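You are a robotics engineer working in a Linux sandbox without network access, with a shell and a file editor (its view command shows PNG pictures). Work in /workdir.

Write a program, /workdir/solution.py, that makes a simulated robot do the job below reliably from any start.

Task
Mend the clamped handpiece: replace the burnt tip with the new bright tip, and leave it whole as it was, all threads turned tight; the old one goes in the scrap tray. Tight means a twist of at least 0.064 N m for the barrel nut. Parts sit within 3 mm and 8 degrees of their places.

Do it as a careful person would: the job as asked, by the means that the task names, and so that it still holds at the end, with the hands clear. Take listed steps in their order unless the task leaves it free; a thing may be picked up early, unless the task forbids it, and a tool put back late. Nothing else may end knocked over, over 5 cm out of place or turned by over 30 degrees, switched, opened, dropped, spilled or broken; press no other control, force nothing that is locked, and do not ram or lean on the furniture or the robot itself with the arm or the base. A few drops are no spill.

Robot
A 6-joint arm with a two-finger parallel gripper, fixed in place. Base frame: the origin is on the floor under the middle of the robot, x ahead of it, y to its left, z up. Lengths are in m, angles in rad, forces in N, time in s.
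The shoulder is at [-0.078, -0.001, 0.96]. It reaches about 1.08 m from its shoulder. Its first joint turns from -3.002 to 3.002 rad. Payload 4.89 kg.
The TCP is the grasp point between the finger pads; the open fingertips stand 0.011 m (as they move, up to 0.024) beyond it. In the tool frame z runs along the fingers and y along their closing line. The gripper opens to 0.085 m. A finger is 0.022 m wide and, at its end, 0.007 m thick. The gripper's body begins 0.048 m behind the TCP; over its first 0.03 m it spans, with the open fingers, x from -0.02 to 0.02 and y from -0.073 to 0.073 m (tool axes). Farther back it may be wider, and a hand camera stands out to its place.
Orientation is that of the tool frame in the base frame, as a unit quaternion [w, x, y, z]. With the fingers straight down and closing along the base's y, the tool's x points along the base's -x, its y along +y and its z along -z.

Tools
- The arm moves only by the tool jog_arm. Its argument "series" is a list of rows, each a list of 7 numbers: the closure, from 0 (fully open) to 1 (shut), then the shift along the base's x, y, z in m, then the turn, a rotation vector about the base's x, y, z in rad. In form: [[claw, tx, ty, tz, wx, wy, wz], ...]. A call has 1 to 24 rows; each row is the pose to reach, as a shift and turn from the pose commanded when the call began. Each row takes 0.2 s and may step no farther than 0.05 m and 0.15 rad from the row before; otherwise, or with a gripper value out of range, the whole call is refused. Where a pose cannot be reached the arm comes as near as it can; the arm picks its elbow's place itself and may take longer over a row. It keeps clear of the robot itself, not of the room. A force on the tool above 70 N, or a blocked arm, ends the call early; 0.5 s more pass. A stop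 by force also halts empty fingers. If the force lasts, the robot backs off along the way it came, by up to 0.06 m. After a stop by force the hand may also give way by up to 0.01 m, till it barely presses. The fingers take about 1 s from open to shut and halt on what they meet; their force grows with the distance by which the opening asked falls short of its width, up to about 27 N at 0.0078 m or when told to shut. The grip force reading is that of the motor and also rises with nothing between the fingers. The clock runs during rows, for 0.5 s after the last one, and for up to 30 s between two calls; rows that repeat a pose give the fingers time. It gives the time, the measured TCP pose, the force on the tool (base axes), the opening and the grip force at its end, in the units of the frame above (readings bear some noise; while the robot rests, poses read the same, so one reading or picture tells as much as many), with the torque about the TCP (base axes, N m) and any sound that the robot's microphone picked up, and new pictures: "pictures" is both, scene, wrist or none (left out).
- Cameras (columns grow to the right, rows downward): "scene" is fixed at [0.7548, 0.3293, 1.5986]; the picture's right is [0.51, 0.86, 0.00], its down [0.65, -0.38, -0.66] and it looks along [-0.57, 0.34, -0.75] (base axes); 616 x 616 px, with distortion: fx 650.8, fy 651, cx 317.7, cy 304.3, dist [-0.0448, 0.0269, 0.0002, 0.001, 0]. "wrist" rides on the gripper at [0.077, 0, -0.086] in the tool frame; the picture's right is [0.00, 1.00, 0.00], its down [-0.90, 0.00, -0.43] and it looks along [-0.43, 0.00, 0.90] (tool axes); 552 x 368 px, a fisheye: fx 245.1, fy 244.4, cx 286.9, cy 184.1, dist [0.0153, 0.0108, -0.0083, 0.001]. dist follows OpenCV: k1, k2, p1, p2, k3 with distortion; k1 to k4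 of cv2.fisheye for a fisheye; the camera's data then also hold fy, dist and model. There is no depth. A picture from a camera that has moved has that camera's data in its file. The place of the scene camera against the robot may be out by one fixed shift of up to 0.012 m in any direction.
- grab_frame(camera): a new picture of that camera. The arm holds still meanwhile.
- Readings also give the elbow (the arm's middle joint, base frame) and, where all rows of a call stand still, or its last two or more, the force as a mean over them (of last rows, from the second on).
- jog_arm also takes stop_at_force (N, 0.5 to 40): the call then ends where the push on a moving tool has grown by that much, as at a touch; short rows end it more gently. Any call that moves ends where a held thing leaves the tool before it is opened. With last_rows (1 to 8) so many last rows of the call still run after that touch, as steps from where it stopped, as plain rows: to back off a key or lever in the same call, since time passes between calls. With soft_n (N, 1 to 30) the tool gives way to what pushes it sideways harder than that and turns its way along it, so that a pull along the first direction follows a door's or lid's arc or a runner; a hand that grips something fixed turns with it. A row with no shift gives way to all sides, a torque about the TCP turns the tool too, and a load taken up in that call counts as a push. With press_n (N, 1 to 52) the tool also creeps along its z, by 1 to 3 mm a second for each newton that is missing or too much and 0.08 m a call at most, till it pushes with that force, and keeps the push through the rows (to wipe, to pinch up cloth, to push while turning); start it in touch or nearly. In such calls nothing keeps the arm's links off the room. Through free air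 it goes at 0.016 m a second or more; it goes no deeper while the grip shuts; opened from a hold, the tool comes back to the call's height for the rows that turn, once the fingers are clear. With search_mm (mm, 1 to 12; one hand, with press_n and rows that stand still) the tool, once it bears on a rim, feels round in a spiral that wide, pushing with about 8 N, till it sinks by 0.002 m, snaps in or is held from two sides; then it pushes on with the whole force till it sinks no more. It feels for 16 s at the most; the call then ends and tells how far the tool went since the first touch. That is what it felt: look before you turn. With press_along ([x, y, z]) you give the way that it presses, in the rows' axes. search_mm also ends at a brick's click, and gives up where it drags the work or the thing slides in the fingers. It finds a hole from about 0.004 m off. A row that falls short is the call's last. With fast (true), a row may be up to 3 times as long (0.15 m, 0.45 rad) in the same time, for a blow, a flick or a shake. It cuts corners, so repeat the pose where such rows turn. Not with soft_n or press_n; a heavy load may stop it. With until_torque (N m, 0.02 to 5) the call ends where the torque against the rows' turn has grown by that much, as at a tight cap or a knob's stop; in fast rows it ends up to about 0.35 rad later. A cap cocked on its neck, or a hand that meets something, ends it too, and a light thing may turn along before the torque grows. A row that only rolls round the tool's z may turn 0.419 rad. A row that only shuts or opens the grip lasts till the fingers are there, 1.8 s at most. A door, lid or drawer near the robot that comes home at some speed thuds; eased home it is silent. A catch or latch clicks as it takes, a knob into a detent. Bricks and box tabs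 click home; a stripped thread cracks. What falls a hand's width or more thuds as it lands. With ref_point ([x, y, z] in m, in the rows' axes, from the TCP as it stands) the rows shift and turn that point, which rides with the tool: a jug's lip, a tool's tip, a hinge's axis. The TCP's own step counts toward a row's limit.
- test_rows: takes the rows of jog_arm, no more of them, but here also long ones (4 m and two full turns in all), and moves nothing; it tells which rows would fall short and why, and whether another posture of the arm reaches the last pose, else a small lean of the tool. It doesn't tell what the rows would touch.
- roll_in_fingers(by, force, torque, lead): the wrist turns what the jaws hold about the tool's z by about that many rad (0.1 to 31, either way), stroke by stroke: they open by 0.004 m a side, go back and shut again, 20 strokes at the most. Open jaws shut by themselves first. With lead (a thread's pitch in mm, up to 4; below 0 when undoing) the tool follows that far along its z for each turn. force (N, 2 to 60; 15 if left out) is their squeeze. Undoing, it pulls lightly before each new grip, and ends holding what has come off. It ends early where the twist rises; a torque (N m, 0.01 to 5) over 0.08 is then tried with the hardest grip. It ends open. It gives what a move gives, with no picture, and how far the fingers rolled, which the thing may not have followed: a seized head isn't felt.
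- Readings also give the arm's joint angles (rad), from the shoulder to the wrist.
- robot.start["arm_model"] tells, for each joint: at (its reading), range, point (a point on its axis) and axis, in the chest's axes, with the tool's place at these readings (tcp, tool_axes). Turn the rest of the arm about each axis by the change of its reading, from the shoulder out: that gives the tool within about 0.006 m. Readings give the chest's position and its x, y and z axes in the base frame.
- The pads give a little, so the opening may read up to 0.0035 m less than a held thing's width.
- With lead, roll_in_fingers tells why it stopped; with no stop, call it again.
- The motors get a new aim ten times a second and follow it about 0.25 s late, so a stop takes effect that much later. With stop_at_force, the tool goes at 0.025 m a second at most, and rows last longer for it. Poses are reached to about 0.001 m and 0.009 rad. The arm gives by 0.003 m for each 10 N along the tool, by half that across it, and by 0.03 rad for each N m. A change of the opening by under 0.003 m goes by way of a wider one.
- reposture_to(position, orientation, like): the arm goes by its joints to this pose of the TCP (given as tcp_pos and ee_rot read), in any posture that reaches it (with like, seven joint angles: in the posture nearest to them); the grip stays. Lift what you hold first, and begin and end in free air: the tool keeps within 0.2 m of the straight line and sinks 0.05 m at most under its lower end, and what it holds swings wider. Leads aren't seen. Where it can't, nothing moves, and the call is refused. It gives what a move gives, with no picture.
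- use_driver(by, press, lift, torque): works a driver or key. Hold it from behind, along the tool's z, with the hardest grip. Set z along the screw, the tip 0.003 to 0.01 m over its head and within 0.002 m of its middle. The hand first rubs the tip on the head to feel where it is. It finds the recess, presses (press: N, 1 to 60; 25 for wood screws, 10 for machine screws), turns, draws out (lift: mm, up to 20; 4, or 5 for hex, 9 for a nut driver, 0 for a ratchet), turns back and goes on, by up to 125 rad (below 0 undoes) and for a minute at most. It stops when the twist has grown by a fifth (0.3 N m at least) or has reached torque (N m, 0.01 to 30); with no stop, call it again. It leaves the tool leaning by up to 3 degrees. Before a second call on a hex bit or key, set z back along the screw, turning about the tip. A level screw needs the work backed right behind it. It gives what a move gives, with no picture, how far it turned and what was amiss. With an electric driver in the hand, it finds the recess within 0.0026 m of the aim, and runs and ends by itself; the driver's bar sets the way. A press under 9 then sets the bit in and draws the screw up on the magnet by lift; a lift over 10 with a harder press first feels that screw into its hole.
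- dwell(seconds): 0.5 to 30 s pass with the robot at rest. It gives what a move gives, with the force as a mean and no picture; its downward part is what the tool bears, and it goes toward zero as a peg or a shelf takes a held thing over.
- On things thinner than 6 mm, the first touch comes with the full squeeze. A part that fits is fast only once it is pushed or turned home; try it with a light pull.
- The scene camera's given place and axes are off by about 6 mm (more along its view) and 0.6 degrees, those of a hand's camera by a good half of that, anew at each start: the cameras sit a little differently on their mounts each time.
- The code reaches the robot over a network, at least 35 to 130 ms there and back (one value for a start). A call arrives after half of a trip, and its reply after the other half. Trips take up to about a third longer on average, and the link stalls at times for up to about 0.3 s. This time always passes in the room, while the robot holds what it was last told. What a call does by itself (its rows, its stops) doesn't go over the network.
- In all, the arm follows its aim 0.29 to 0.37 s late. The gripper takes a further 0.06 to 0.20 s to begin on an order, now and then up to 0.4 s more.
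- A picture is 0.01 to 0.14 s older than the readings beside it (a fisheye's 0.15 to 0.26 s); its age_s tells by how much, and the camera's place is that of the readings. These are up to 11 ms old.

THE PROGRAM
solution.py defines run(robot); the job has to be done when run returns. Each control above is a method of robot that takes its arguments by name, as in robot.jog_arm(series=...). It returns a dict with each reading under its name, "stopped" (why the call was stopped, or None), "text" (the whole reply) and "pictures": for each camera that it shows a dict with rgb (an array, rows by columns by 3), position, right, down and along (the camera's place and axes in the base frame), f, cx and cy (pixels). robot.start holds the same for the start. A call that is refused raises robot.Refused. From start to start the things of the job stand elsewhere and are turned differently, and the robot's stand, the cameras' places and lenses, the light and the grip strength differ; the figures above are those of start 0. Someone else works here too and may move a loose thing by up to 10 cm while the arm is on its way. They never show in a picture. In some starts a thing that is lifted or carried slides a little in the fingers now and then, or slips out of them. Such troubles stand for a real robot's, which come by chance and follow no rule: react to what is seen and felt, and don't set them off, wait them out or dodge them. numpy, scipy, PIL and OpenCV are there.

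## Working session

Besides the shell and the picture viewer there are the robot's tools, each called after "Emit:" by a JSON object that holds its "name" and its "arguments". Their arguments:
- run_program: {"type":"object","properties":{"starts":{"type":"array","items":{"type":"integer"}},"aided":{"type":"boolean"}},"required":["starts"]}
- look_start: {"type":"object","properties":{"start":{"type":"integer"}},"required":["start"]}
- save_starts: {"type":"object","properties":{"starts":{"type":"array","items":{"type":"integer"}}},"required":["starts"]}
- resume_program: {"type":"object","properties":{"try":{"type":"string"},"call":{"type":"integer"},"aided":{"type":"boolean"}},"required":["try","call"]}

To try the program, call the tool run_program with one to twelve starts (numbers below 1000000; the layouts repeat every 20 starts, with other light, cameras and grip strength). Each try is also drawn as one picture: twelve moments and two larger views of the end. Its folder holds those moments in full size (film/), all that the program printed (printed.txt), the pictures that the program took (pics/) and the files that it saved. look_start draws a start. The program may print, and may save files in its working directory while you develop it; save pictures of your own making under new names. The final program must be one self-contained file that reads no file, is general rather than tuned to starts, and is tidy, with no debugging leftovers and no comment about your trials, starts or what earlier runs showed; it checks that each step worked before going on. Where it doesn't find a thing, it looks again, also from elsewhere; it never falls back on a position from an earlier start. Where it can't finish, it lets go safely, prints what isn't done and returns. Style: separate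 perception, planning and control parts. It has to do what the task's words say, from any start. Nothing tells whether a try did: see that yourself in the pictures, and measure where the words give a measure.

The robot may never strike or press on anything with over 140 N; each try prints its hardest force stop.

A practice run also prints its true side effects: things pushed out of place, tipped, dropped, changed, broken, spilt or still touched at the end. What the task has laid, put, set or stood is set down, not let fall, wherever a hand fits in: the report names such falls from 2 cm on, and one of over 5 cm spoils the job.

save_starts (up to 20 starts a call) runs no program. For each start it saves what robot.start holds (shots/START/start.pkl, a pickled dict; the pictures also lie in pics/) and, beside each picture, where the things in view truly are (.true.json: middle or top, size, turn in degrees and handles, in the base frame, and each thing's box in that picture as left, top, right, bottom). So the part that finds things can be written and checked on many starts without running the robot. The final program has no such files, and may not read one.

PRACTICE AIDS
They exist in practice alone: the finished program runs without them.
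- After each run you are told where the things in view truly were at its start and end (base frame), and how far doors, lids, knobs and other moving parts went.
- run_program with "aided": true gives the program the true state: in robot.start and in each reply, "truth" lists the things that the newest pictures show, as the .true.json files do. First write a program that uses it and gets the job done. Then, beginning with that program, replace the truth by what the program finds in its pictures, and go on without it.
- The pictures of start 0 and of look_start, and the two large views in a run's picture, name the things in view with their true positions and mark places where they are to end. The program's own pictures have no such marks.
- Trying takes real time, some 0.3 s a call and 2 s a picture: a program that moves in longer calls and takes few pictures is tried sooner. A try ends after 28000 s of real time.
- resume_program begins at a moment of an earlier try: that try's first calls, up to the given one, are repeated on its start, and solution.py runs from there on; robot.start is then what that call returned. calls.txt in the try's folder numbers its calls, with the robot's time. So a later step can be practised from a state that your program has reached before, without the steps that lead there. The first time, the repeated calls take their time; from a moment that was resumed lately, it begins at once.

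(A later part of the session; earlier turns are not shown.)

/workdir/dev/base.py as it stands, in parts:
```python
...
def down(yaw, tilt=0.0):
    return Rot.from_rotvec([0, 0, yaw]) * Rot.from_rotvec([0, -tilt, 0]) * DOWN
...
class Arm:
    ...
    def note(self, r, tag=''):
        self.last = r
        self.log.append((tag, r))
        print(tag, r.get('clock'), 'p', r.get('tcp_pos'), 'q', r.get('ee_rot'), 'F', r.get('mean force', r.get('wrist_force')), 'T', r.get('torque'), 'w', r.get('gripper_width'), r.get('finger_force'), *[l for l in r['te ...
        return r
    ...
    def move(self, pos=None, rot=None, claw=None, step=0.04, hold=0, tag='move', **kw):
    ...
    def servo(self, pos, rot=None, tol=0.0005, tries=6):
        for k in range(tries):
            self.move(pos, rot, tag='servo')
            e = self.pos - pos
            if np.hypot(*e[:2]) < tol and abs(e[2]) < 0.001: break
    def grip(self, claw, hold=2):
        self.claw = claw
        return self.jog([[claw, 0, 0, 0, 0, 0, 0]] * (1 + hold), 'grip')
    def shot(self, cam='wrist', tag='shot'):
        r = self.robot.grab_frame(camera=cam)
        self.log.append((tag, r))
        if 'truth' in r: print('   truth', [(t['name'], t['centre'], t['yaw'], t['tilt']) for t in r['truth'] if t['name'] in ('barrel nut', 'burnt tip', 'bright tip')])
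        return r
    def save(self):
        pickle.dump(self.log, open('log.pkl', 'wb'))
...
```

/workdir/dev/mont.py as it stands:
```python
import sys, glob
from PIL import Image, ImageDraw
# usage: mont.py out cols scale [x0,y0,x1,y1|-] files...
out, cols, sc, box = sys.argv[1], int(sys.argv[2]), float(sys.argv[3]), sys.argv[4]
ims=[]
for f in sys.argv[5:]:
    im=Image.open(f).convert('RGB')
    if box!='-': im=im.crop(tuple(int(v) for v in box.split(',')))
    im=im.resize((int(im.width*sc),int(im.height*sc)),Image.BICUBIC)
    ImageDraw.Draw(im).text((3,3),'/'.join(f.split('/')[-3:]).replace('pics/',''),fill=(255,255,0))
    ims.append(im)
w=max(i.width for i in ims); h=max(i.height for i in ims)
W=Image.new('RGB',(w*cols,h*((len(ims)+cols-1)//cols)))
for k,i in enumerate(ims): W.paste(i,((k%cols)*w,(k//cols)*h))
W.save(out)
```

```bash
cd /workdir; cat runs/005*/printed.txt | cut -c1-400; cat runs/005*/calls.txt;  python3 dev/mont.py /tmp/b.png 4 2 190,100,390,368 runs/005*/pics/0*[1-9]_wrist.png
```

```text
move 3.3 p [0.718, 0.1907, 1.0521] q [0.0, 0.0, 1.0, 0.0] F [0.0, -0.6, 0.5] T [-0.01, -0.01, 0.0] w 0.0427 0.0
servo 4.4 p [0.7215, 0.1886, 0.9881] q [0.0, 0.0, 1.0, 0.0] F [0.3, 0.4, -0.1] T [0.0, 0.04, 0.02] w 0.0427 0.0
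servo 5.3 p [0.72, 0.1904, 0.9901] q [0.0, 0.0, 1.0, 0.0] F [0.0, -0.2, -0.2] T [-0.02, 0.0, 0.03] w 0.0427 0.1
servo 6.5 p [0.7185, 0.188, 0.9121] q [0.0, 0.0, 1.0, 0.0] F [-0.9, -0.5, 0.3] T [-0.01, -0.02, 0.02] w 0.0427 0.1
servo 7.4 p [0.7201, 0.1911, 0.9122] q [0.0, 0.0, 1.0, 0.0] F [0.3, 0.9, 0.4] T [0.02, -0.01, 0.01] w 0.0427 0.0
servo 8.3 p [0.7202, 0.1896, 0.9132] q [0.0, 0.0, 1.0, 0.0] F [-0.8, -0.9, -0.1] T [0.02, -0.02, 0.01] w 0.0427 0.1
   truth [('bright tip', [0.734, 0.037, 0.79], 0.0, 0), ('barrel nut', [0.72, 0.19, 0.913], 0.0, 0), ('burnt tip', [0.72, 0.19, 0.931], 0.0, 0)]
grip 10.4 p [0.7202, 0.19, 0.9132] q [0.0, 0.0, 1.0, 0.001] F [0.07, 1.05, 0.1] T [0.05, 0.02, 0.02] w 0.0173 27.8
   truth [('bright tip', [0.734, 0.037, 0.79], 0.0, 0), ('barrel nut', [0.72, 0.19, 0.913], 0.0, 0), ('burnt tip', [0.72, 0.19, 0.931], 0.0, 0)]
roll 74.1 p [0.7199, 0.1902, 0.9154] q [0.001, 0.033, 0.999, -0.004] F [-0.17, 0.1, 0.1] T [-0.01, 0.03, -0.03] w 0.0265 0.0 fingers rolled: -12.497 strokes: 6
clock: 74.1
tcp_pos: [0.7199, 0.1902, 0.9154]
ee_rot: [0.001, 0.033, 0.999, -0.004]
wrist_force: [0.3, 0.0, 0.2]
mean force: [-0.17, 0.1, 0.1]
torque: [-0.01, 0.03, -0.03]
gripper_width: 0.0265
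finger_force: 0.0
joint angles: [0.087, 0.543, 0.0, 1.468, 2.009, 1.58, 0.154]
elbow: [0.2751, 0.0252, 1.3221]
chest position: [-0.0001, 0.0, 0.96]
chest axes: [[1.0, 0.0, 0.0], [0.0, 1.0, 0.0], [0.0, 0.0, 1.0]]
fingers rolled: -12.497
strokes: 6
   truth [('bright tip', [0.734, 0.037, 0.79], 0.0, 0), ('barrel nut', [0.72, 0.19, 0.914], -4.0, 0), ('burnt tip', [0.72, 0.19, 0.931], 0.0, 0)]
roll 138.0 p [0.7203, 0.1902, 0.9173] q [-0.002, 0.066, 0.998, -0.006] F [0.0, -0.08, -0.11] T [0.02, 0.01, 0.02] w 0.0265 0.2 fingers rolled: -12.497 strokes: 6
clock: 138.0
tcp_pos: [0.7203, 0.1902, 0.9173]
ee_rot: [-0.002, 0.066, 0.998, -0.006]
wrist_force: [0.9, 0.6, 0.3]
mean force: [0.0, -0.08, -0.11]
torque: [0.02, 0.01, 0.02]
gripper_width: 0.0265
finger_force: 0.2
joint angles: [0.089, 0.543, 0.0, 1.459, 1.997, 1.581, 0.222]
elbow: [0.2751, 0.0252, 1.3221]
chest position: [-0.0001, 0.0, 0.96]
chest axes: [[1.0, 0.0, 0.0], [0.0, 1.0, 0.0], [0.0, 0.0, 1.0]]
fingers rolled: -12.497
strokes: 6
   truth [('bright tip', [0.734, 0.037, 0.79], 0.0, 0), ('barrel nut', [0.72, 0.19, 0.915], -8.0, 0), ('burnt tip', [0.72, 0.19, 0.931], 0.0, 0)]
roll 202.0 p [0.7204, 0.1904, 0.9192] q [-0.007, 0.1, 0.995, -0.008] F [0.11, -0.08, -0.12] T [0.0, 0.02, 0.0] w 0.0265 0.0 fingers rolled: -12.497 strokes: 6
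clock: 202.0
tcp_pos: [0.7204, 0.1904, 0.9192]
ee_rot: [-0.007, 0.1, 0.995, -0.008]
wrist_force: [-0.5, 0.3, -0.3]
mean force: [0.11, -0.08, -0.12]
torque: [0.0, 0.02, 0.0]
gripper_width: 0.0265
finger_force: 0.0
joint angles: [0.089, 0.546, 0.0, 1.445, 1.976, 1.585, 0.29]
elbow: [0.2802, 0.0285, 1.3205]
chest position: [-0.0001, 0.0, 0.96]
chest axes: [[1.0, 0.0, 0.0], [0.0, 1.0, 0.0], [0.0, 0.0, 1.0]]
fingers rolled: -12.497
strokes: 6
   truth [('bright tip', [0.734, 0.037, 0.79], 0.0, 0), ('barrel nut', [0.72, 0.19, 0.917], -12.0, 0), ('burnt tip', [0.72, 0.19, 0.931], 0.0, 0)]
1 3.3 s jog_arm
2 4.4 s jog_arm
3 5.3 s jog_arm
4 6.5 s jog_arm
5 7.4 s jog_arm
6 8.3 s jog_arm
7 8.4 s grab_frame
8 10.4 s jog_arm
9 10.5 s grab_frame
10 74.1 s roll_in_fingers
11 74.2 s grab_frame
12 138.0 s roll_in_fingers
13 138.1 s grab_frame
14 202.0 s roll_in_fingers
15 202.1 s grab_frame
```

```bash
cd /workdir; cat dev/base.py > solution.py; cat >> solution.py <<'EOF'

def run(robot):
    a = Arm(robot, 0.69)
    x, y = .72, .19
    a.servo([x, y, 0.9175], down(0))
    for k in range(4):
        r = a.note(robot.roll_in_fingers(by=-6.3, force=20, lead=-0.75), 'roll')
        a.shot()
        if r['gripper_width'] < 0.02: break
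    a.claw = 1
    for z in (0.93, 0.95, 0.97, 0.99, 1.01):
        a.move([x, y, z], down(0), step=0.005, hold=2)
        a.shot()
    a.shot('scene')
    a.save()
EOF
```

```text
(no output)
```

Emit:
{"name": "resume_program", "arguments": {"try": "runs/005_start2", "call": 14, "aided": true}}

```text
start 2: the program ran to its end; ended at 231 s after 19 calls; force stops 0; side effects: it nut is still touched; picture: runs/006_start2/film.png
truly, at the start (base frame, m): bright tip middle [0.734, 0.037, 0.79], turned 0.0 degrees; barrel nut middle [0.72, 0.19, 0.913], turned 0.0 degrees; burnt tip middle [0.72, 0.19, 0.931], turned 0.0 degrees; scrap top [0.804, 0.176, 0.764], turned -100.0 degrees
truly, at the end (base frame, m): bright tip middle [0.734, 0.037, 0.79], turned 0.0 degrees; barrel nut middle [0.72, 0.19, 1.01], turned -11.0 degrees; burnt tip middle [0.72, 0.19, 0.931], turned 9.0 degrees; scrap top [0.804, 0.176, 0.764], turned -100.0 degrees; charger plug middle [0.7, 0.345, 0.802], turned 180.0 degrees; scrap tray middle [0.804, 0.176, 0.769], turned -100.0 degrees; tip rack middle [0.712, 0.037, 0.77], turned 0.0 degrees; dead board middle [0.83, 0.32, 0.761], turned -174.0 degrees; donor board middle [0.9, 0.32, 0.761], turned -177.0 degrees; charger cord middle [0.833, 0.454, 0.78]; white usb-a plug middle [0.938, 0.401, 0.764], turned 153.0 degrees; cleaning rag middle [0.974, 0.452, 0.764]
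.0, -0.01] w 0.0263 0.0
servo 203.9 p [0.7197, 0.1909, 0.9176] q [0.0, 0.0, 1.0, -0.001] F [1.0, 0.2, -0.4] T [0.0, -0.04, -0.02] w 0.0263 0.0
servo 204.9 p [0.7207, 0.1887, 0.9191] q [0.0, 0.0, 1.0, -0.001] F [0.1, -0.4, 0.2] T [-0.02, 0.01, 0.04] w 0.0263 0.1
servo 205.8 p [0.7198, 0.1908, 0.9169] q [0.0, 0.0, 1.0, -0.001] F [-0.4, 0.1, -0.1] T [-0.03, -0.03, -0.04] w 0.0263 0.0
servo 206.7 p [0.7207, 0.1897, 0.9179] q [0.0, 0.0, 1.0, -0.001] F [-0.4, 0.4, -0.4] T [0.0, -0.01, -0.01] w 0.0263 0.1
servo 207.6 p [0.7196, 0.1893, 0.9177] q [0.0, 0.0, 1.0, 0.005] F [0.3, 0.0, -0.1] T [0.0, 0.0, -0.01] w 0.0263 0.0
roll 216.5 p [0.7206, 0.1893, 0.9228] q [-0.004, 0.985, -0.174, -0.002] F [-0.8, 0.5, -0.4] T [-0.04, -0.01, -0.03] w 0.0182 27.8 fingers rolled: -2.793 strokes: 2 stopped: it has come off its thread and is still held
   truth [('bright tip', [0.734, 0.037, 0.79], 0.0, 0), ('barrel nut', [0.72, 0.189, 0.921], 149.0, 1), ('burnt tip', [0.72, 0.19, 0.931], 25.0, 1)]
move 221.7 p [0.7192, 0.1905, 0.9315] q [-0.001, -0.002, 1.0, 0.002] F [0.7, 0.01, -0.22] T [-0.02, -0.01, -0.01] w 0.0182 27.6
   truth [('bright tip', [0.734, 0.037, 0.79], 0.0, 0), ('barrel nut', [0.719, 0.19, 0.93], -11.0, 0), ('burnt tip', [0.72, 0.19, 0.931], 14.0, 0)]
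move 223.8 p [0.7197, 0.1908, 0.9493] q [0.002, 0.003, 1.0, -0.002] F [0.07, -0.41, -0.24] T [0.0, 0.02, 0.0] w 0.0182 27.8
   truth [('bright tip', [0.734, 0.037, 0.79], 0.0, 0), ('barrel nut', [0.72, 0.191, 0.948], -11.0, 1), ('burnt tip', [0.72, 0.19, 0.931], 9.0, 0)]
move 226.1 p [0.7199, 0.1892, 0.9692] q [0.0, -0.002, 1.0, 0.002] F [-0.12, -0.35, 0.06] T [0.01, 0.01, 0.01] w 0.0182 28.0
   truth [('bright tip', [0.734, 0.037, 0.79], 0.0, 0), ('barrel nut', [0.72, 0.189, 0.968], -11.0, 0), ('burnt tip', [0.72, 0.19, 0.931], 9.0, 0)]
move 228.3 p [0.7211, 0.1896, 0.9901] q [-0.003, -0.002, 1.0, -0.001] F [-0.1, 0.01, 0.2] T [-0.03, 0.0, -0.03] w 0.0182 27.9
   truth [('bright tip', [0.734, 0.037, 0.79], 0.0, 0), ('barrel nut', [0.721, 0.19, 0.989], -11.0, 0), ('burnt tip', [0.72, 0.19, 0.931], 9.0, 0)]
move 230.4 p [0.7199, 0.1901, 1.0108] q [0.002, 0.002, 1.0, -0.001] F [-0.05, 0.07, -0.05] T [-0.04, 0.03, 0.01] w 0.0182 27.9
   truth [('bright tip', [0.734, 0.037, 0.79], 0.0, 0), ('barrel nut', [0.72, 0.19, 1.01], -11.0, 1), ('burnt tip', [0.72, 0.19, 0.931], 9.0, 0)]
   truth [('bright tip', [0.734, 0.037, 0.79], 0.0, 0), ('barrel nut', [0.72, 0.19, 1.01], -11.0, 1), ('burnt tip', [0.72, 0.19, 0.931], 9.0, 0)]
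```

```bash
cd /workdir; cat runs/006*/printed.txt | cut -c1-400; tail -22 runs/006*/calls.txt;  python3 dev/mont.py /tmp/b.png 4 2 190,60,390,368 runs/006*/pics/0*_wrist.png
```

```text
servo 203.0 p [0.7192, 0.1902, 0.9167] q [0.0, 0.0, 1.0, -0.001] F [-0.8, -0.6, 0.7] T [-0.01, 0.0, -0.01] w 0.0263 0.0
servo 203.9 p [0.7197, 0.1909, 0.9176] q [0.0, 0.0, 1.0, -0.001] F [1.0, 0.2, -0.4] T [0.0, -0.04, -0.02] w 0.0263 0.0
servo 204.9 p [0.7207, 0.1887, 0.9191] q [0.0, 0.0, 1.0, -0.001] F [0.1, -0.4, 0.2] T [-0.02, 0.01, 0.04] w 0.0263 0.1
servo 205.8 p [0.7198, 0.1908, 0.9169] q [0.0, 0.0, 1.0, -0.001] F [-0.4, 0.1, -0.1] T [-0.03, -0.03, -0.04] w 0.0263 0.0
servo 206.7 p [0.7207, 0.1897, 0.9179] q [0.0, 0.0, 1.0, -0.001] F [-0.4, 0.4, -0.4] T [0.0, -0.01, -0.01] w 0.0263 0.1
servo 207.6 p [0.7196, 0.1893, 0.9177] q [0.0, 0.0, 1.0, 0.005] F [0.3, 0.0, -0.1] T [0.0, 0.0, -0.01] w 0.0263 0.0
roll 216.5 p [0.7206, 0.1893, 0.9228] q [-0.004, 0.985, -0.174, -0.002] F [-0.8, 0.5, -0.4] T [-0.04, -0.01, -0.03] w 0.0182 27.8 fingers rolled: -2.793 strokes: 2 stopped: it has come off its thread and is still held
   truth [('bright tip', [0.734, 0.037, 0.79], 0.0, 0), ('barrel nut', [0.72, 0.189, 0.921], 149.0, 1), ('burnt tip', [0.72, 0.19, 0.931], 25.0, 1)]
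move 221.7 p [0.7192, 0.1905, 0.9315] q [-0.001, -0.002, 1.0, 0.002] F [0.7, 0.01, -0.22] T [-0.02, -0.01, -0.01] w 0.0182 27.6
   truth [('bright tip', [0.734, 0.037, 0.79], 0.0, 0), ('barrel nut', [0.719, 0.19, 0.93], -11.0, 0), ('burnt tip', [0.72, 0.19, 0.931], 14.0, 0)]
move 223.8 p [0.7197, 0.1908, 0.9493] q [0.002, 0.003, 1.0, -0.002] F [0.07, -0.41, -0.24] T [0.0, 0.02, 0.0] w 0.0182 27.8
   truth [('bright tip', [0.734, 0.037, 0.79], 0.0, 0), ('barrel nut', [0.72, 0.191, 0.948], -11.0, 1), ('burnt tip', [0.72, 0.19, 0.931], 9.0, 0)]
move 226.1 p [0.7199, 0.1892, 0.9692] q [0.0, -0.002, 1.0, 0.002] F [-0.12, -0.35, 0.06] T [0.01, 0.01, 0.01] w 0.0182 28.0
   truth [('bright tip', [0.734, 0.037, 0.79], 0.0, 0), ('barrel nut', [0.72, 0.189, 0.968], -11.0, 0), ('burnt tip', [0.72, 0.19, 0.931], 9.0, 0)]
move 228.3 p [0.7211, 0.1896, 0.9901] q [-0.003, -0.002, 1.0, -0.001] F [-0.1, 0.01, 0.2] T [-0.03, 0.0, -0.03] w 0.0182 27.9
   truth [('bright tip', [0.734, 0.037, 0.79], 0.0, 0), ('barrel nut', [0.721, 0.19, 0.989], -11.0, 0), ('burnt tip', [0.72, 0.19, 0.931], 9.0, 0)]
move 230.4 p [0.7199, 0.1901, 1.0108] q [0.002, 0.002, 1.0, -0.001] F [-0.05, 0.07, -0.05] T [-0.04, 0.03, 0.01] w 0.0182 27.9
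   truth [('bright tip', [0.734, 0.037, 0.79], 0.0, 0), ('barrel nut', [0.72, 0.19, 1.01], -11.0, 1), ('burnt tip', [0.72, 0.19, 0.931], 9.0, 0)]
   truth [('bright tip', [0.734, 0.037, 0.79], 0.0, 0), ('barrel nut', [0.72, 0.19, 1.01], -11.0, 1), ('burnt tip', [0.72, 0.19, 0.931], 9.0, 0)]
12 137.9 s roll_in_fingers
13 137.9 s grab_frame
14 201.9 s roll_in_fingers
15 203.0 s jog_arm
16 203.9 s jog_arm
17 204.9 s jog_arm
18 205.8 s jog_arm
19 206.7 s jog_arm
20 207.6 s jog_arm
21 216.5 s roll_in_fingers
22 216.6 s grab_frame
23 221.7 s jog_arm
24 221.9 s grab_frame
25 223.8 s jog_arm
26 223.9 s grab_frame
27 226.1 s jog_arm
28 226.2 s grab_frame
29 228.3 s jog_arm
30 228.4 s grab_frame
31 230.4 s jog_arm
32 230.5 s grab_frame
33 230.6 s grab_frame
```

View /tmp/b.png

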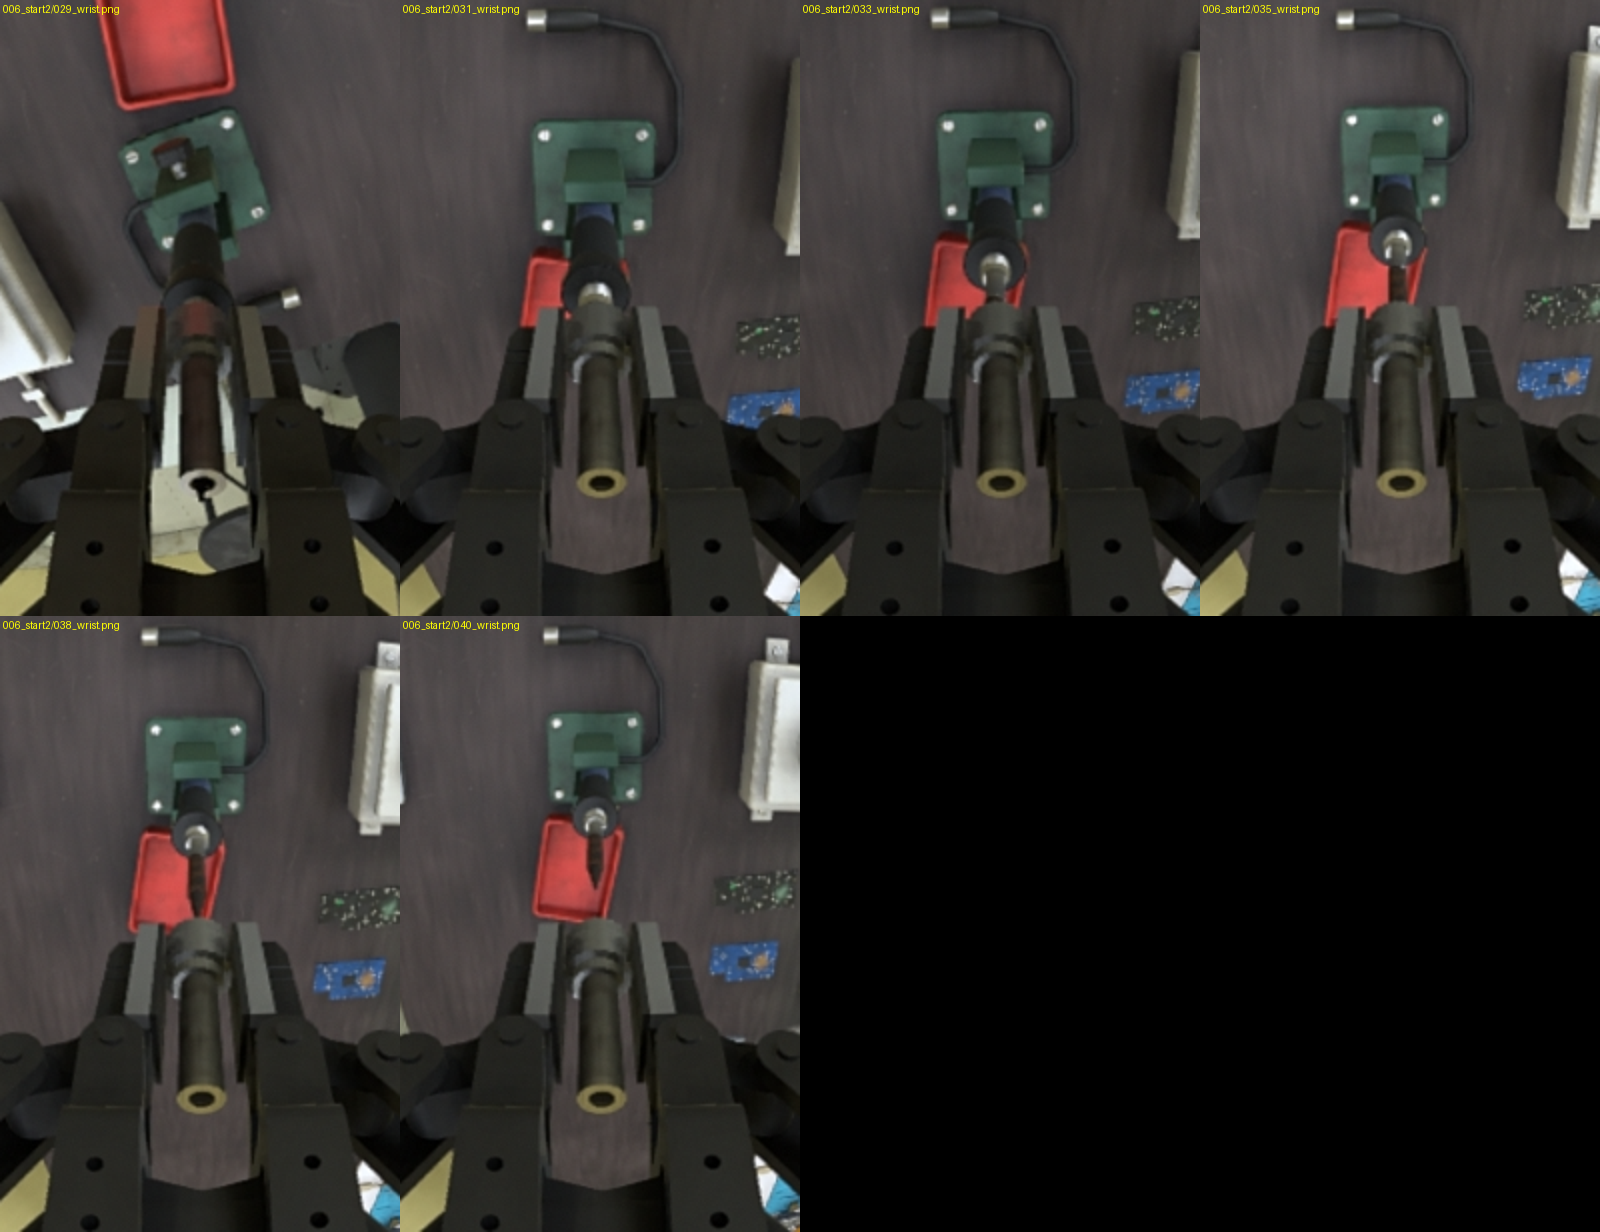

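```bash
cd /workdir; cat dev/base.py > solution.py; cat >> solution.py <<'EOF'

def run(robot):
    a = Arm(robot, 1)
    x, y = .72, .19
    sx, sy = 0.655, 0.105
    a.move([sx, sy, 1.01], down(0))
    a.move([sx, sy, 0.80], down(0), step=0.02)
    a.servo([sx, sy, 0.793], down(0), tol=0.001)
    a.move([sx, sy, 0.783], step=0.0005, stop_at_force=2)
    a.note(robot.dwell(seconds=0.5))
    a.shot()
    a.grip(0.55)
    a.move([sx, sy, 0.85], down(0), step=0.02, hold=2); a.shot()
    a.move([sx, sy, 1.0], down(0), hold=2); a.shot()
    a.move([x, y, 1.0], down(0), claw=0.7)
    a.servo([x, y, 0.946], down(0)); a.shot()
    a.grip(1.0); a.shot()
    a.move([x, y, 0.96], down(0), step=0.002, hold=2); a.shot()
    a.move([x, y, 0.99], down(0), step=0.004, hold=2); a.shot()
    a.move([x, y, 1.01], down(0), step=0.004, hold=2); a.shot()
    tx, ty = 0.804, 0.176
    yaw = np.radians(80)
    u = np.array([np.cos(yaw), np.sin(yaw), 0])
    R = down(yaw, -0.45)
    print(R.as_matrix())
    R = down(yaw, 0.45)
    print(R.as_matrix())
    zt = R.apply([0, 0, 1])
    foot = np.array([tx, ty, 0.765]) + 0.02 * zt * [1, 1, 0] / np.hypot(*zt[:2])
    g = foot - 0.036 * zt
    a.move([g[0]+0.03, g[1], 1.01], R)
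    a.shot(); a.shot('scene')
    a.save()
EOF
```

```text
(no output)
```

Emit:
{"name": "resume_program", "arguments": {"try": "runs/006_start2", "call": 31, "aided": true}}

```text
start 2: the program ran to its end; ended at 265 s after 28 calls; force stops 0; side effects: it old is still touched; picture: runs/007_start2/film.png
truly, at the start (base frame, m): bright tip middle [0.734, 0.037, 0.79], turned 0.0 degrees; barrel nut middle [0.72, 0.19, 0.913], turned 0.0 degrees; burnt tip middle [0.72, 0.19, 0.931], turned 0.0 degrees; scrap top [0.804, 0.176, 0.764], turned -100.0 degrees
truly, at the end (base frame, m): bright tip middle [0.734, 0.037, 0.79], turned 0.0 degrees; barrel nut middle [0.656, 0.103, 0.787], turned -11.0 degrees; burnt tip middle [0.836, 0.186, 0.998], turned 77.0 degrees; scrap top [0.804, 0.176, 0.764], turned -100.0 degrees; scrap tray middle [0.804, 0.176, 0.769], turned -100.0 degrees; dead board middle [0.83, 0.32, 0.761], turned -174.0 degrees; charger plug middle [0.7, 0.345, 0.802], turned 180.0 degrees; donor board middle [0.9, 0.32, 0.761], turned -177.0 degrees; tip rack middle [0.712, 0.037, 0.77], turned 0.0 degrees; phone cell middle [1.01, 0.31, 0.763], turned 176.0 degrees; white usb-a plug middle [0.938, 0.401, 0.764], turned 153.0 degrees; charger cord middle [0.833, 0.454, 0.78]; phone cell middle [1.08, 0.315, 0.763], turned 176.0 degrees; cleaning rag middle [0.974, 0.452, 0.764]
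], -11.0, 0), ('burnt tip', [0.72, 0.19, 0.931], -3.0, 0)]
move 247.9 p [0.723, 0.1913, 0.9968] q [-0.002, 0.0, 1.0, 0.0] F [0.6, -0.6, -0.4] T [-0.01, 0.03, 0.0] w 0.0256 0.0
servo 249.1 p [0.7189, 0.1892, 0.9449] q [0.001, 0.001, 1.0, -0.002] F [0.0, -0.4, -1.2] T [0.0, 0.03, 0.01] w 0.0256 0.1
servo 250.0 p [0.7199, 0.1898, 0.9473] q [0.001, 0.0, 1.0, -0.002] F [0.3, 0.4, -0.2] T [0.02, 0.01, -0.04] w 0.0259 0.0
servo 250.9 p [0.7208, 0.1888, 0.9472] q [-0.002, 0.0, 1.0, 0.002] F [0.1, -0.2, 0.1] T [-0.01, 0.0, 0.03] w 0.0254 0.0
servo 251.9 p [0.7196, 0.1897, 0.9458] q [-0.002, 0.0, 1.0, 0.002] F [0.7, 0.4, 0.2] T [-0.01, -0.01, -0.01] w 0.0254 0.1
   truth [('bright tip', [0.734, 0.037, 0.79], 0.0, 0), ('barrel nut', [0.656, 0.103, 0.787], -11.0, 0), ('burnt tip', [0.72, 0.19, 0.931], -3.0, 0)]
grip 253.9 p [0.7195, 0.1897, 0.9458] q [0.004, 0.0, 1.0, 0.002] F [0.06, 0.04, 0.14] T [-0.03, 0.0, 0.03] w 0.0065 26.9
   truth [('bright tip', [0.734, 0.037, 0.79], 0.0, 0), ('barrel nut', [0.656, 0.103, 0.787], -11.0, 0), ('burnt tip', [0.72, 0.19, 0.931], -3.0, 0)]
move 256.8 p [0.7196, 0.1897, 0.9597] q [-0.002, 0.0, 1.0, 0.002] F [0.38, 0.24, -0.1] T [0.03, -0.04, 0.01] w 0.0065 27.4
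   truth [('bright tip', [0.734, 0.037, 0.79], 0.0, 0), ('barrel nut', [0.656, 0.103, 0.787], -11.0, 0), ('burnt tip', [0.72, 0.19, 0.945], -3.0, 1)]
move 259.6 p [0.7199, 0.1906, 0.9911] q [0.002, 0.0, 1.0, -0.002] F [0.23, 0.16, -0.26] T [0.0, 0.01, 0.02] w 0.0065 27.1
   truth [('bright tip', [0.734, 0.037, 0.79], 0.0, 0), ('barrel nut', [0.656, 0.103, 0.787], -11.0, 0), ('burnt tip', [0.72, 0.191, 0.976], -3.0, 0)]
move 261.9 p [0.7192, 0.1897, 1.0088] q [-0.002, 0.0, 1.0, 0.002] F [-0.06, -0.11, -0.19] T [-0.02, 0.01, -0.03] w 0.0065 26.8
   truth [('bright tip', [0.734, 0.037, 0.79], 0.0, 0), ('barrel nut', [0.656, 0.103, 0.787], -11.0, 0), ('burnt tip', [0.72, 0.19, 0.994], -3.0, 1)]
[[-0.1564 -0.9848 -0.0755]
 [-0.8868  0.1736 -0.4284]
 [ 0.435   0.     -0.9004]]
[[-0.1564 -0.9848  0.0755]
 [-0.8868  0.1736  0.4284]
 [-0.435  -0.     -0.9004]]
move 264.9 p [0.8349, 0.1794, 1.0108] q [0.173, -0.628, 0.745, 0.143] F [-0.5, -0.3, -0.5] T [0.01, 0.01, 0.0] w 0.0065 26.9
   truth [('bright tip', [0.734, 0.037, 0.79], 0.0, 0), ('barrel nut', [0.656, 0.103, 0.787], -11.0, 0), ('burnt tip', [0.836, 0.186, 0.997], 77.0, 25)]
   truth [('bright tip', [0.734, 0.037, 0.79], 0.0, 0), ('barrel nut', [0.656, 0.103, 0.787], -11.0, 0), ('burnt tip', [0.836, 0.186, 0.998], 77.0, 25)]
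```

```bash
cd /workdir; cat runs/007*/printed.txt | cut -c1-300; tail -3 runs/007*/calls.txt;  python3 dev/mont.py /tmp/b.png 5 2 210,80,370,368 runs/007*/pics/0*_wrist.png
```

```text
move 231.5 p [0.6549, 0.106, 1.0083] q [0.001, 0.0, 1.0, -0.002] F [-0.8, -0.8, 0.7] T [0.01, 0.0, -0.01] w 0.0175 27.7
move 234.5 p [0.6557, 0.1062, 0.7997] q [0.001, -0.001, 1.0, -0.002] F [1.0, 0.2, -0.6] T [0.0, -0.04, -0.02] w 0.0175 28.0
servo 235.4 p [0.6554, 0.1055, 0.7935] q [-0.003, 0.003, 1.0, 0.002] F [-0.4, 0.3, 0.7] T [0.02, 0.02, -0.01] w 0.0175 28.0
move 239.5 p [0.655, 0.1027, 0.7876] q [-0.003, 0.003, 1.0, 0.002] F [-0.6, -0.8, -0.7] T [0.0, 0.02, -0.02] w 0.0175 28.0 stopped in row 18: the force on the tool changed by as much as was asked; the commanded pose now lies on the row's line, as far along as the tool got
 240.7 p [0.655, 0.1027, 0.7876] q [-0.003, 0.003, 1.0, 0.002] F [-0.01, -0.13, 0.02] T [-0.02, -0.03, -0.01] w 0.0175 27.7
   truth [('bright tip', [0.734, 0.037, 0.79], 0.0, 0), ('barrel nut', [0.655, 0.103, 0.787], -11.0, 0)]
grip 242.5 p [0.655, 0.1027, 0.7875] q [-0.003, 0.003, 1.0, 0.002] F [0.0, 0.03, -0.06] T [-0.01, -0.03, 0.01] w 0.0388 0.0
move 244.4 p [0.6527, 0.1048, 0.8499] q [0.002, 0.0, 1.0, -0.002] F [-0.24, -0.23, 0.46] T [0.0, 0.0, 0.0] w 0.0388 0.0
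   truth [('bright tip', [0.734, 0.037, 0.79], 0.0, 0), ('barrel nut', [0.656, 0.103, 0.787], -11.0, 0), ('burnt tip', [0.72, 0.19, 0.931], -3.0, 0)]
move 246.5 p [0.6553, 0.1069, 1.0016] q [0.0, 0.0, 1.0, 0.002] F [-0.5, 0.01, 0.5] T [-0.01, 0.01, 0.0] w 0.0388 0.1
   truth [('bright tip', [0.734, 0.037, 0.79], 0.0, 0), ('barrel nut', [0.656, 0.103, 0.787], -11.0, 0), ('burnt tip', [0.72, 0.19, 0.931], -3.0, 0)]
move 247.9 p [0.723, 0.1913, 0.9968] q [-0.002, 0.0, 1.0, 0.0] F [0.6, -0.6, -0.4] T [-0.01, 0.03, 0.0] w 0.0256 0.0
servo 249.1 p [0.7189, 0.1892, 0.9449] q [0.001, 0.001, 1.0, -0.002] F [0.0, -0.4, -1.2] T [0.0, 0.03, 0.01] w 0.0256 0.1
servo 250.0 p [0.7199, 0.1898, 0.9473] q [0.001, 0.0, 1.0, -0.002] F [0.3, 0.4, -0.2] T [0.02, 0.01, -0.04] w 0.0259 0.0
servo 250.9 p [0.7208, 0.1888, 0.9472] q [-0.002, 0.0, 1.0, 0.002] F [0.1, -0.2, 0.1] T [-0.01, 0.0, 0.03] w 0.0254 0.0
servo 251.9 p [0.7196, 0.1897, 0.9458] q [-0.002, 0.0, 1.0, 0.002] F [0.7, 0.4, 0.2] T [-0.01, -0.01, -0.01] w 0.0254 0.1
   truth [('bright tip', [0.734, 0.037, 0.79], 0.0, 0), ('barrel nut', [0.656, 0.103, 0.787], -11.0, 0), ('burnt tip', [0.72, 0.19, 0.931], -3.0, 0)]
grip 253.9 p [0.7195, 0.1897, 0.9458] q [0.004, 0.0, 1.0, 0.002] F [0.06, 0.04, 0.14] T [-0.03, 0.0, 0.03] w 0.0065 26.9
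   truth [('bright tip', [0.734, 0.037, 0.79], 0.0, 0), ('barrel nut', [0.656, 0.103, 0.787], -11.0, 0), ('burnt tip', [0.72, 0.19, 0.931], -3.0, 0)]
move 256.8 p [0.7196, 0.1897, 0.9597] q [-0.002, 0.0, 1.0, 0.002] F [0.38, 0.24, -0.1] T [0.03, -0.04, 0.01] w 0.0065 27.4
   truth [('bright tip', [0.734, 0.037, 0.79], 0.0, 0), ('barrel nut', [0.656, 0.103, 0.787], -11.0, 0), ('burnt tip', [0.72, 0.19, 0.945], -3.0, 1)]
move 259.6 p [0.7199, 0.1906, 0.9911] q [0.002, 0.0, 1.0, -0.002] F [0.23, 0.16, -0.26] T [0.0, 0.01, 0.02] w 0.0065 27.1
   truth [('bright tip', [0.734, 0.037, 0.79], 0.0, 0), ('barrel nut', [0.656, 0.103, 0.787], -11.0, 0), ('burnt tip', [0.72, 0.191, 0.976], -3.0, 0)]
move 261.9 p [0.7192, 0.1897, 1.0088] q [-0.002, 0.0, 1.0, 0.002] F [-0.06, -0.11, -0.19] T [-0.02, 0.01, -0.03] w 0.0065 26.8
   truth [('bright tip', [0.734, 0.037, 0.79], 0.0, 0), ('barrel nut', [0.656, 0.103, 0.787], -11.0, 0), ('burnt tip', [0.72, 0.19, 0.994], -3.0, 1)]
[[-0.1564 -0.9848 -0.0755]
 [-0.8868  0.1736 -0.4284]
 [ 0.435   0.     -0.9004]]
[[-0.1564 -0.9848  0.0755]
 [-0.8868  0.1736  0.4284]
 [-0.435  -0.     -0.9004]]
move 264.9 p [0.8349, 0.1794, 1.0108] q [0.173, -0.628, 0.745, 0.143] F [-0.5, -0.3, -0.5] T [0.01, 0.01, 0.0] w 0.0065 26.9
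   truth [('bright tip', [0.734, 0.037, 0.79], 0.0, 0), ('barrel nut', [0.656, 0.103, 0.787], -11.0, 0), ('burnt tip', [0.836, 0.186, 0.997], 77.0, 25)]
   truth [('bright tip', [0.734, 0.037, 0.79], 0.0, 0), ('barrel nut', [0.656, 0.103, 0.787], -11.0, 0), ('burnt tip', [0.836, 0.186, 0.998], 77.0, 25)]
57 264.9 s jog_arm
58 265.1 s grab_frame
59 265.2 s grab_frame
```

View /tmp/b.png

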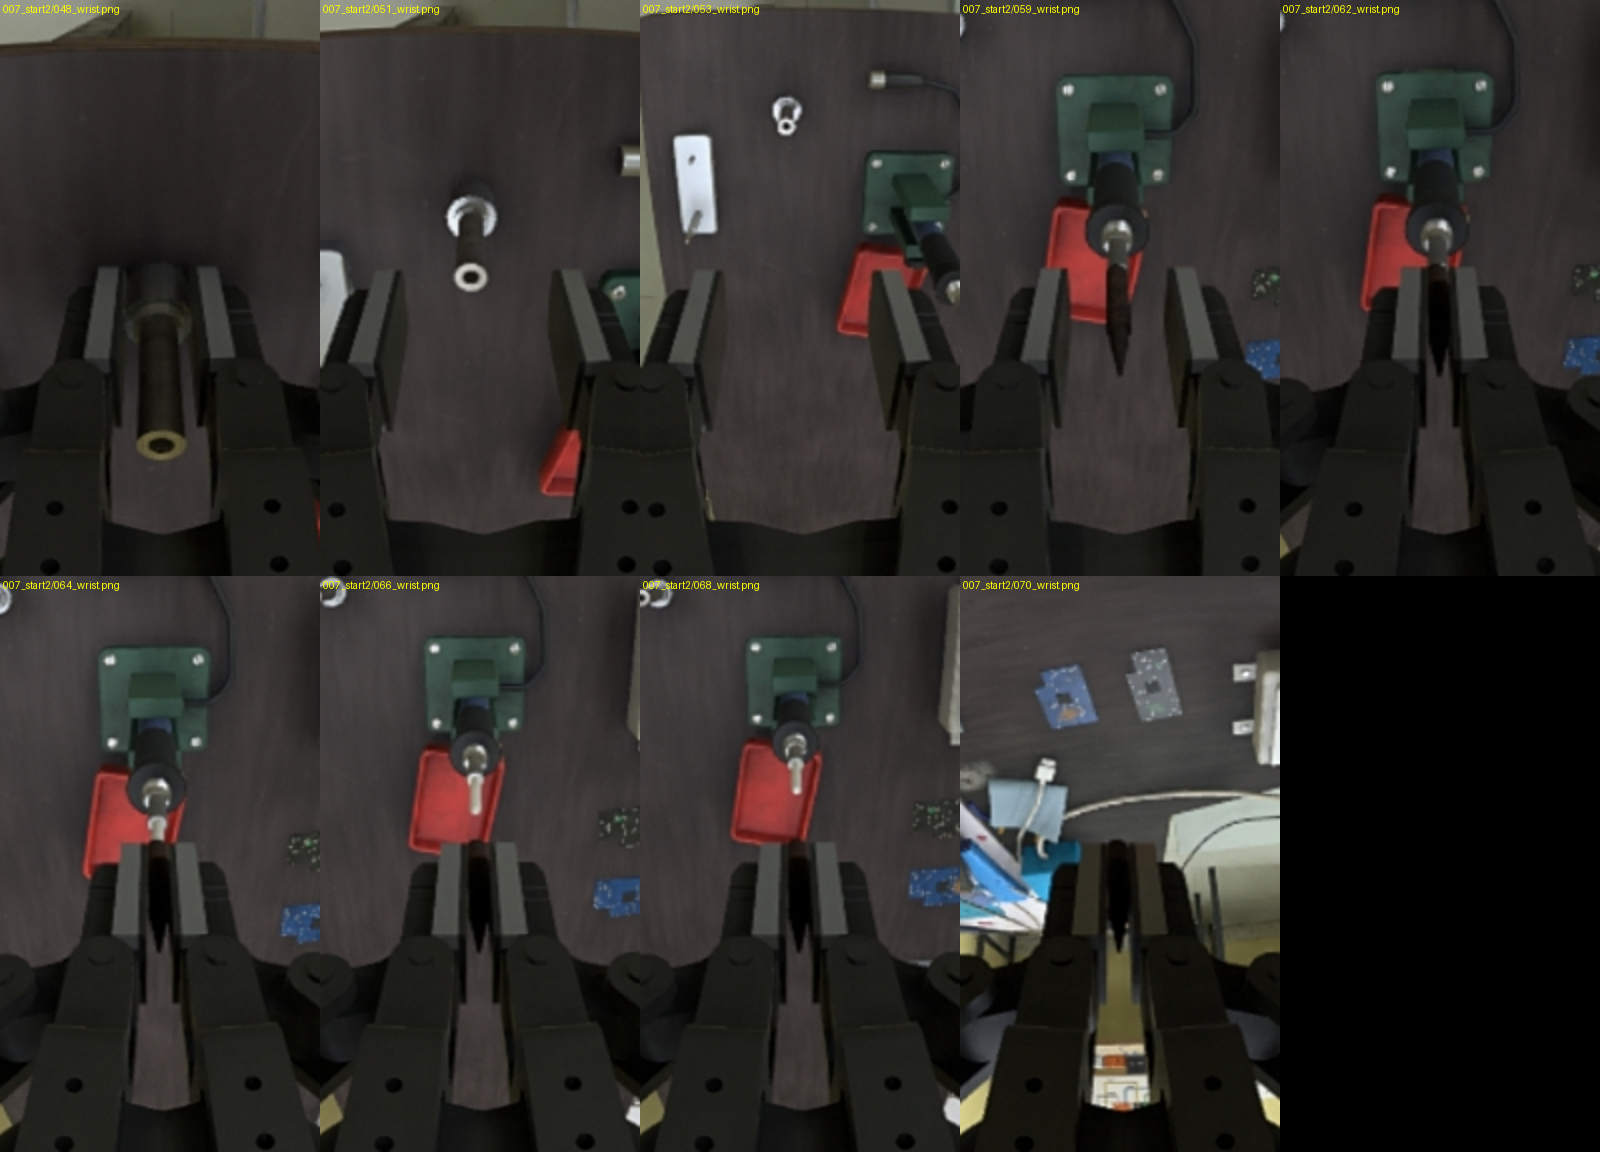

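```bash
cd /workdir; cat dev/base.py > solution.py; cat >> solution.py <<'EOF'

def run(robot):
    a = Arm(robot, 1)
    x, y = .72, .19
    tx, ty = 0.804, 0.176
    yaw = np.radians(80)
    R = down(yaw, -0.45)
    zt = R.apply([0, 0, 1])
    foot = np.array([tx, ty, 0.7655]) + 0.02 * zt * [1, 1, 0] / np.hypot(*zt[:2])
    g = foot - 0.036 * zt
    a.move([g[0], g[1], 1.01], R)
    a.save()
    # clearance to the handpiece: closing line points at it here, so use the upright pose instead
    R = down(np.radians(0), -0.45)
    zt = R.apply([0, 0, 1])
    foot = np.array([tx, ty, 0.7655]) + 0.012 * zt * [1, 1, 0] / np.hypot(*zt[:2])
    g = foot - 0.036 * zt
    a.move([g[0]+0.05, g[1], 1.05], R)
    a.shot('scene')
    # look at the heater from close by
    a.move([x, y, 1.02], down(0)); a.shot()
    for yaw in (1.5, -1.4):
        a.move([x, y, 0.98], down(0)); a.move([x, y, 0.98], down(yaw), hold=2); a.shot()
    a.move([x, y, 0.98], down(0), hold=2); a.shot()
    a.move([x+0.03, y, 0.98], down(0)); a.move([x+0.03, y, 0.93], down(0), hold=2); a.shot()
    a.move([x+0.03, y, 1.02], down(0))
    a.save()
EOF
```

```text
(no output)
```

Emit:
{"name": "resume_program", "arguments": {"try": "runs/007_start2", "call": 57, "aided": true}}

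```text
start 2: the program ran to its end; ended at 290 s after 17 calls; force stops 0; side effects: it old is still touched; picture: runs/008_start2/film.png
truly, at the start (base frame, m): bright tip middle [0.734, 0.037, 0.79], turned 0.0 degrees; barrel nut middle [0.72, 0.19, 0.913], turned 0.0 degrees; burnt tip middle [0.72, 0.19, 0.931], turned 0.0 degrees; scrap top [0.804, 0.176, 0.764], turned -100.0 degrees
truly, at the end (base frame, m): bright tip middle [0.734, 0.037, 0.79], turned 0.0 degrees; barrel nut middle [0.656, 0.103, 0.787], turned -11.0 degrees; burnt tip middle [0.751, 0.189, 1.005], turned -3.0 degrees; scrap top [0.804, 0.176, 0.764], turned -100.0 degrees; scrap tray middle [0.804, 0.176, 0.769], turned -100.0 degrees; charger plug middle [0.7, 0.345, 0.802], turned 180.0 degrees; tip rack middle [0.712, 0.037, 0.77], turned 0.0 degrees; dead board middle [0.83, 0.32, 0.761], turned -174.0 degrees; donor board middle [0.9, 0.32, 0.761], turned -177.0 degrees; charger cord middle [0.833, 0.454, 0.78]; white usb-a plug middle [0.938, 0.401, 0.764], turned 153.0 degrees; phone cell middle [1.01, 0.31, 0.763], turned 176.0 degrees; cleaning rag middle [0.974, 0.452, 0.764]
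move 267.0 p [0.8039, 0.1725, 1.0104] q [-0.17, -0.628, 0.746, -0.144] F [-0.1, -0.3, 0.0] T [-0.05, -0.04, 0.03] w 0.0064 27.3
move 268.5 p [0.8201, 0.1725, 1.0223] q [-0.197, -0.448, 0.866, -0.101] F [0.9, 0.2, -0.4] T [0.0, -0.05, -0.02] w 0.0064 27.5 out of reach, approached as far as the arm can: row 4 (row 4: joint 3 at its end (1 is at the shoulder); short by 0.006 m and 0.122 rad)
   truth [('bright tip', [0.734, 0.037, 0.79], 0.0, 0), ('barrel nut', [0.656, 0.103, 0.787], -11.0, 0), ('burnt tip', [0.817, 0.168, 1.008], 51.0, 26)]
move 271.0 p [0.7206, 0.1902, 1.0209] q [-0.003, 0.0, 1.0, 0.001] F [-0.5, 0.4, 0.9] T [0.01, 0.02, -0.01] w 0.0064 27.5
   truth [('bright tip', [0.734, 0.037, 0.79], 0.0, 0), ('barrel nut', [0.656, 0.103, 0.787], -11.0, 0), ('burnt tip', [0.722, 0.19, 1.006], -3.0, 0)]
move 272.2 p [0.7185, 0.191, 0.9797] q [0.001, -0.001, 1.0, -0.003] F [0.1, -0.4, 0.3] T [-0.02, 0.0, -0.01] w 0.0064 27.1
move 275.7 p [0.7221, 0.188, 0.9796] q [0.001, -0.68, 0.733, 0.0] F [-0.02, -0.01, 0.01] T [-0.01, -0.01, -0.03] w 0.0064 27.5
   truth [('bright tip', [0.734, 0.037, 0.79], 0.0, 0), ('barrel nut', [0.656, 0.103, 0.787], -11.0, 0), ('burnt tip', [0.722, 0.189, 0.965], 83.0, 0)]
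move 278.8 p [0.7187, 0.1906, 0.9807] q [0.002, -0.002, 1.0, 0.002] F [0.1, -0.1, -0.1] T [0.0, 0.0, 0.0] w 0.0064 27.3
move 282.1 p [0.7206, 0.1901, 0.9802] q [0.0, 0.645, 0.764, 0.002] F [0.44, 0.07, -0.18] T [-0.01, -0.01, -0.01] w 0.0064 27.5
   truth [('bright tip', [0.734, 0.037, 0.79], 0.0, 0), ('barrel nut', [0.656, 0.103, 0.787], -11.0, 0), ('burnt tip', [0.721, 0.189, 0.965], -83.0, 0)]
move 285.5 p [0.7189, 0.1895, 0.9798] q [-0.001, 0.002, 1.0, -0.001] F [-0.31, -0.15, -0.09] T [0.02, 0.0, 0.0] w 0.0064 27.3
   truth [('bright tip', [0.734, 0.037, 0.79], 0.0, 0), ('barrel nut', [0.656, 0.103, 0.787], -11.0, 0), ('burnt tip', [0.72, 0.19, 0.965], -3.0, 0)]
move 286.6 p [0.749, 0.1919, 0.979] q [-0.001, -0.003, 1.0, -0.001] F [-0.6, 0.3, -0.3] T [-0.04, 0.02, 0.01] w 0.0064 27.5
move 288.1 p [0.7513, 0.1897, 0.9317] q [0.003, 0.002, 1.0, 0.002] F [-0.05, 0.09, -0.68] T [-0.02, 0.02, 0.0] w 0.0064 27.2
   truth [('bright tip', [0.734, 0.037, 0.79], 0.0, 0), ('barrel nut', [0.656, 0.103, 0.787], -11.0, 0), ('burnt tip', [0.753, 0.19, 0.917], -3.0, 0)]
move 289.6 p [0.7503, 0.1892, 1.0194] q [-0.002, -0.002, 1.0, -0.004] F [-0.3, -0.3, -0.4] T [-0.04, -0.02, -0.01] w 0.0064 27.4
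```

```bash
cd /workdir; tail -3 runs/008*/calls.txt;  python3 dev/mont.py /tmp/b.png 3 4 230,110,350,260 runs/008*/pics/0*_wrist.png; python3 dev/mont.py /tmp/a.png 2 1 - runs/008*/pics/0*_scene.png runs/007*/pics/0*_scene.png
```

```text
72 288.1 s jog_arm
73 288.2 s grab_frame
74 289.6 s jog_arm
```

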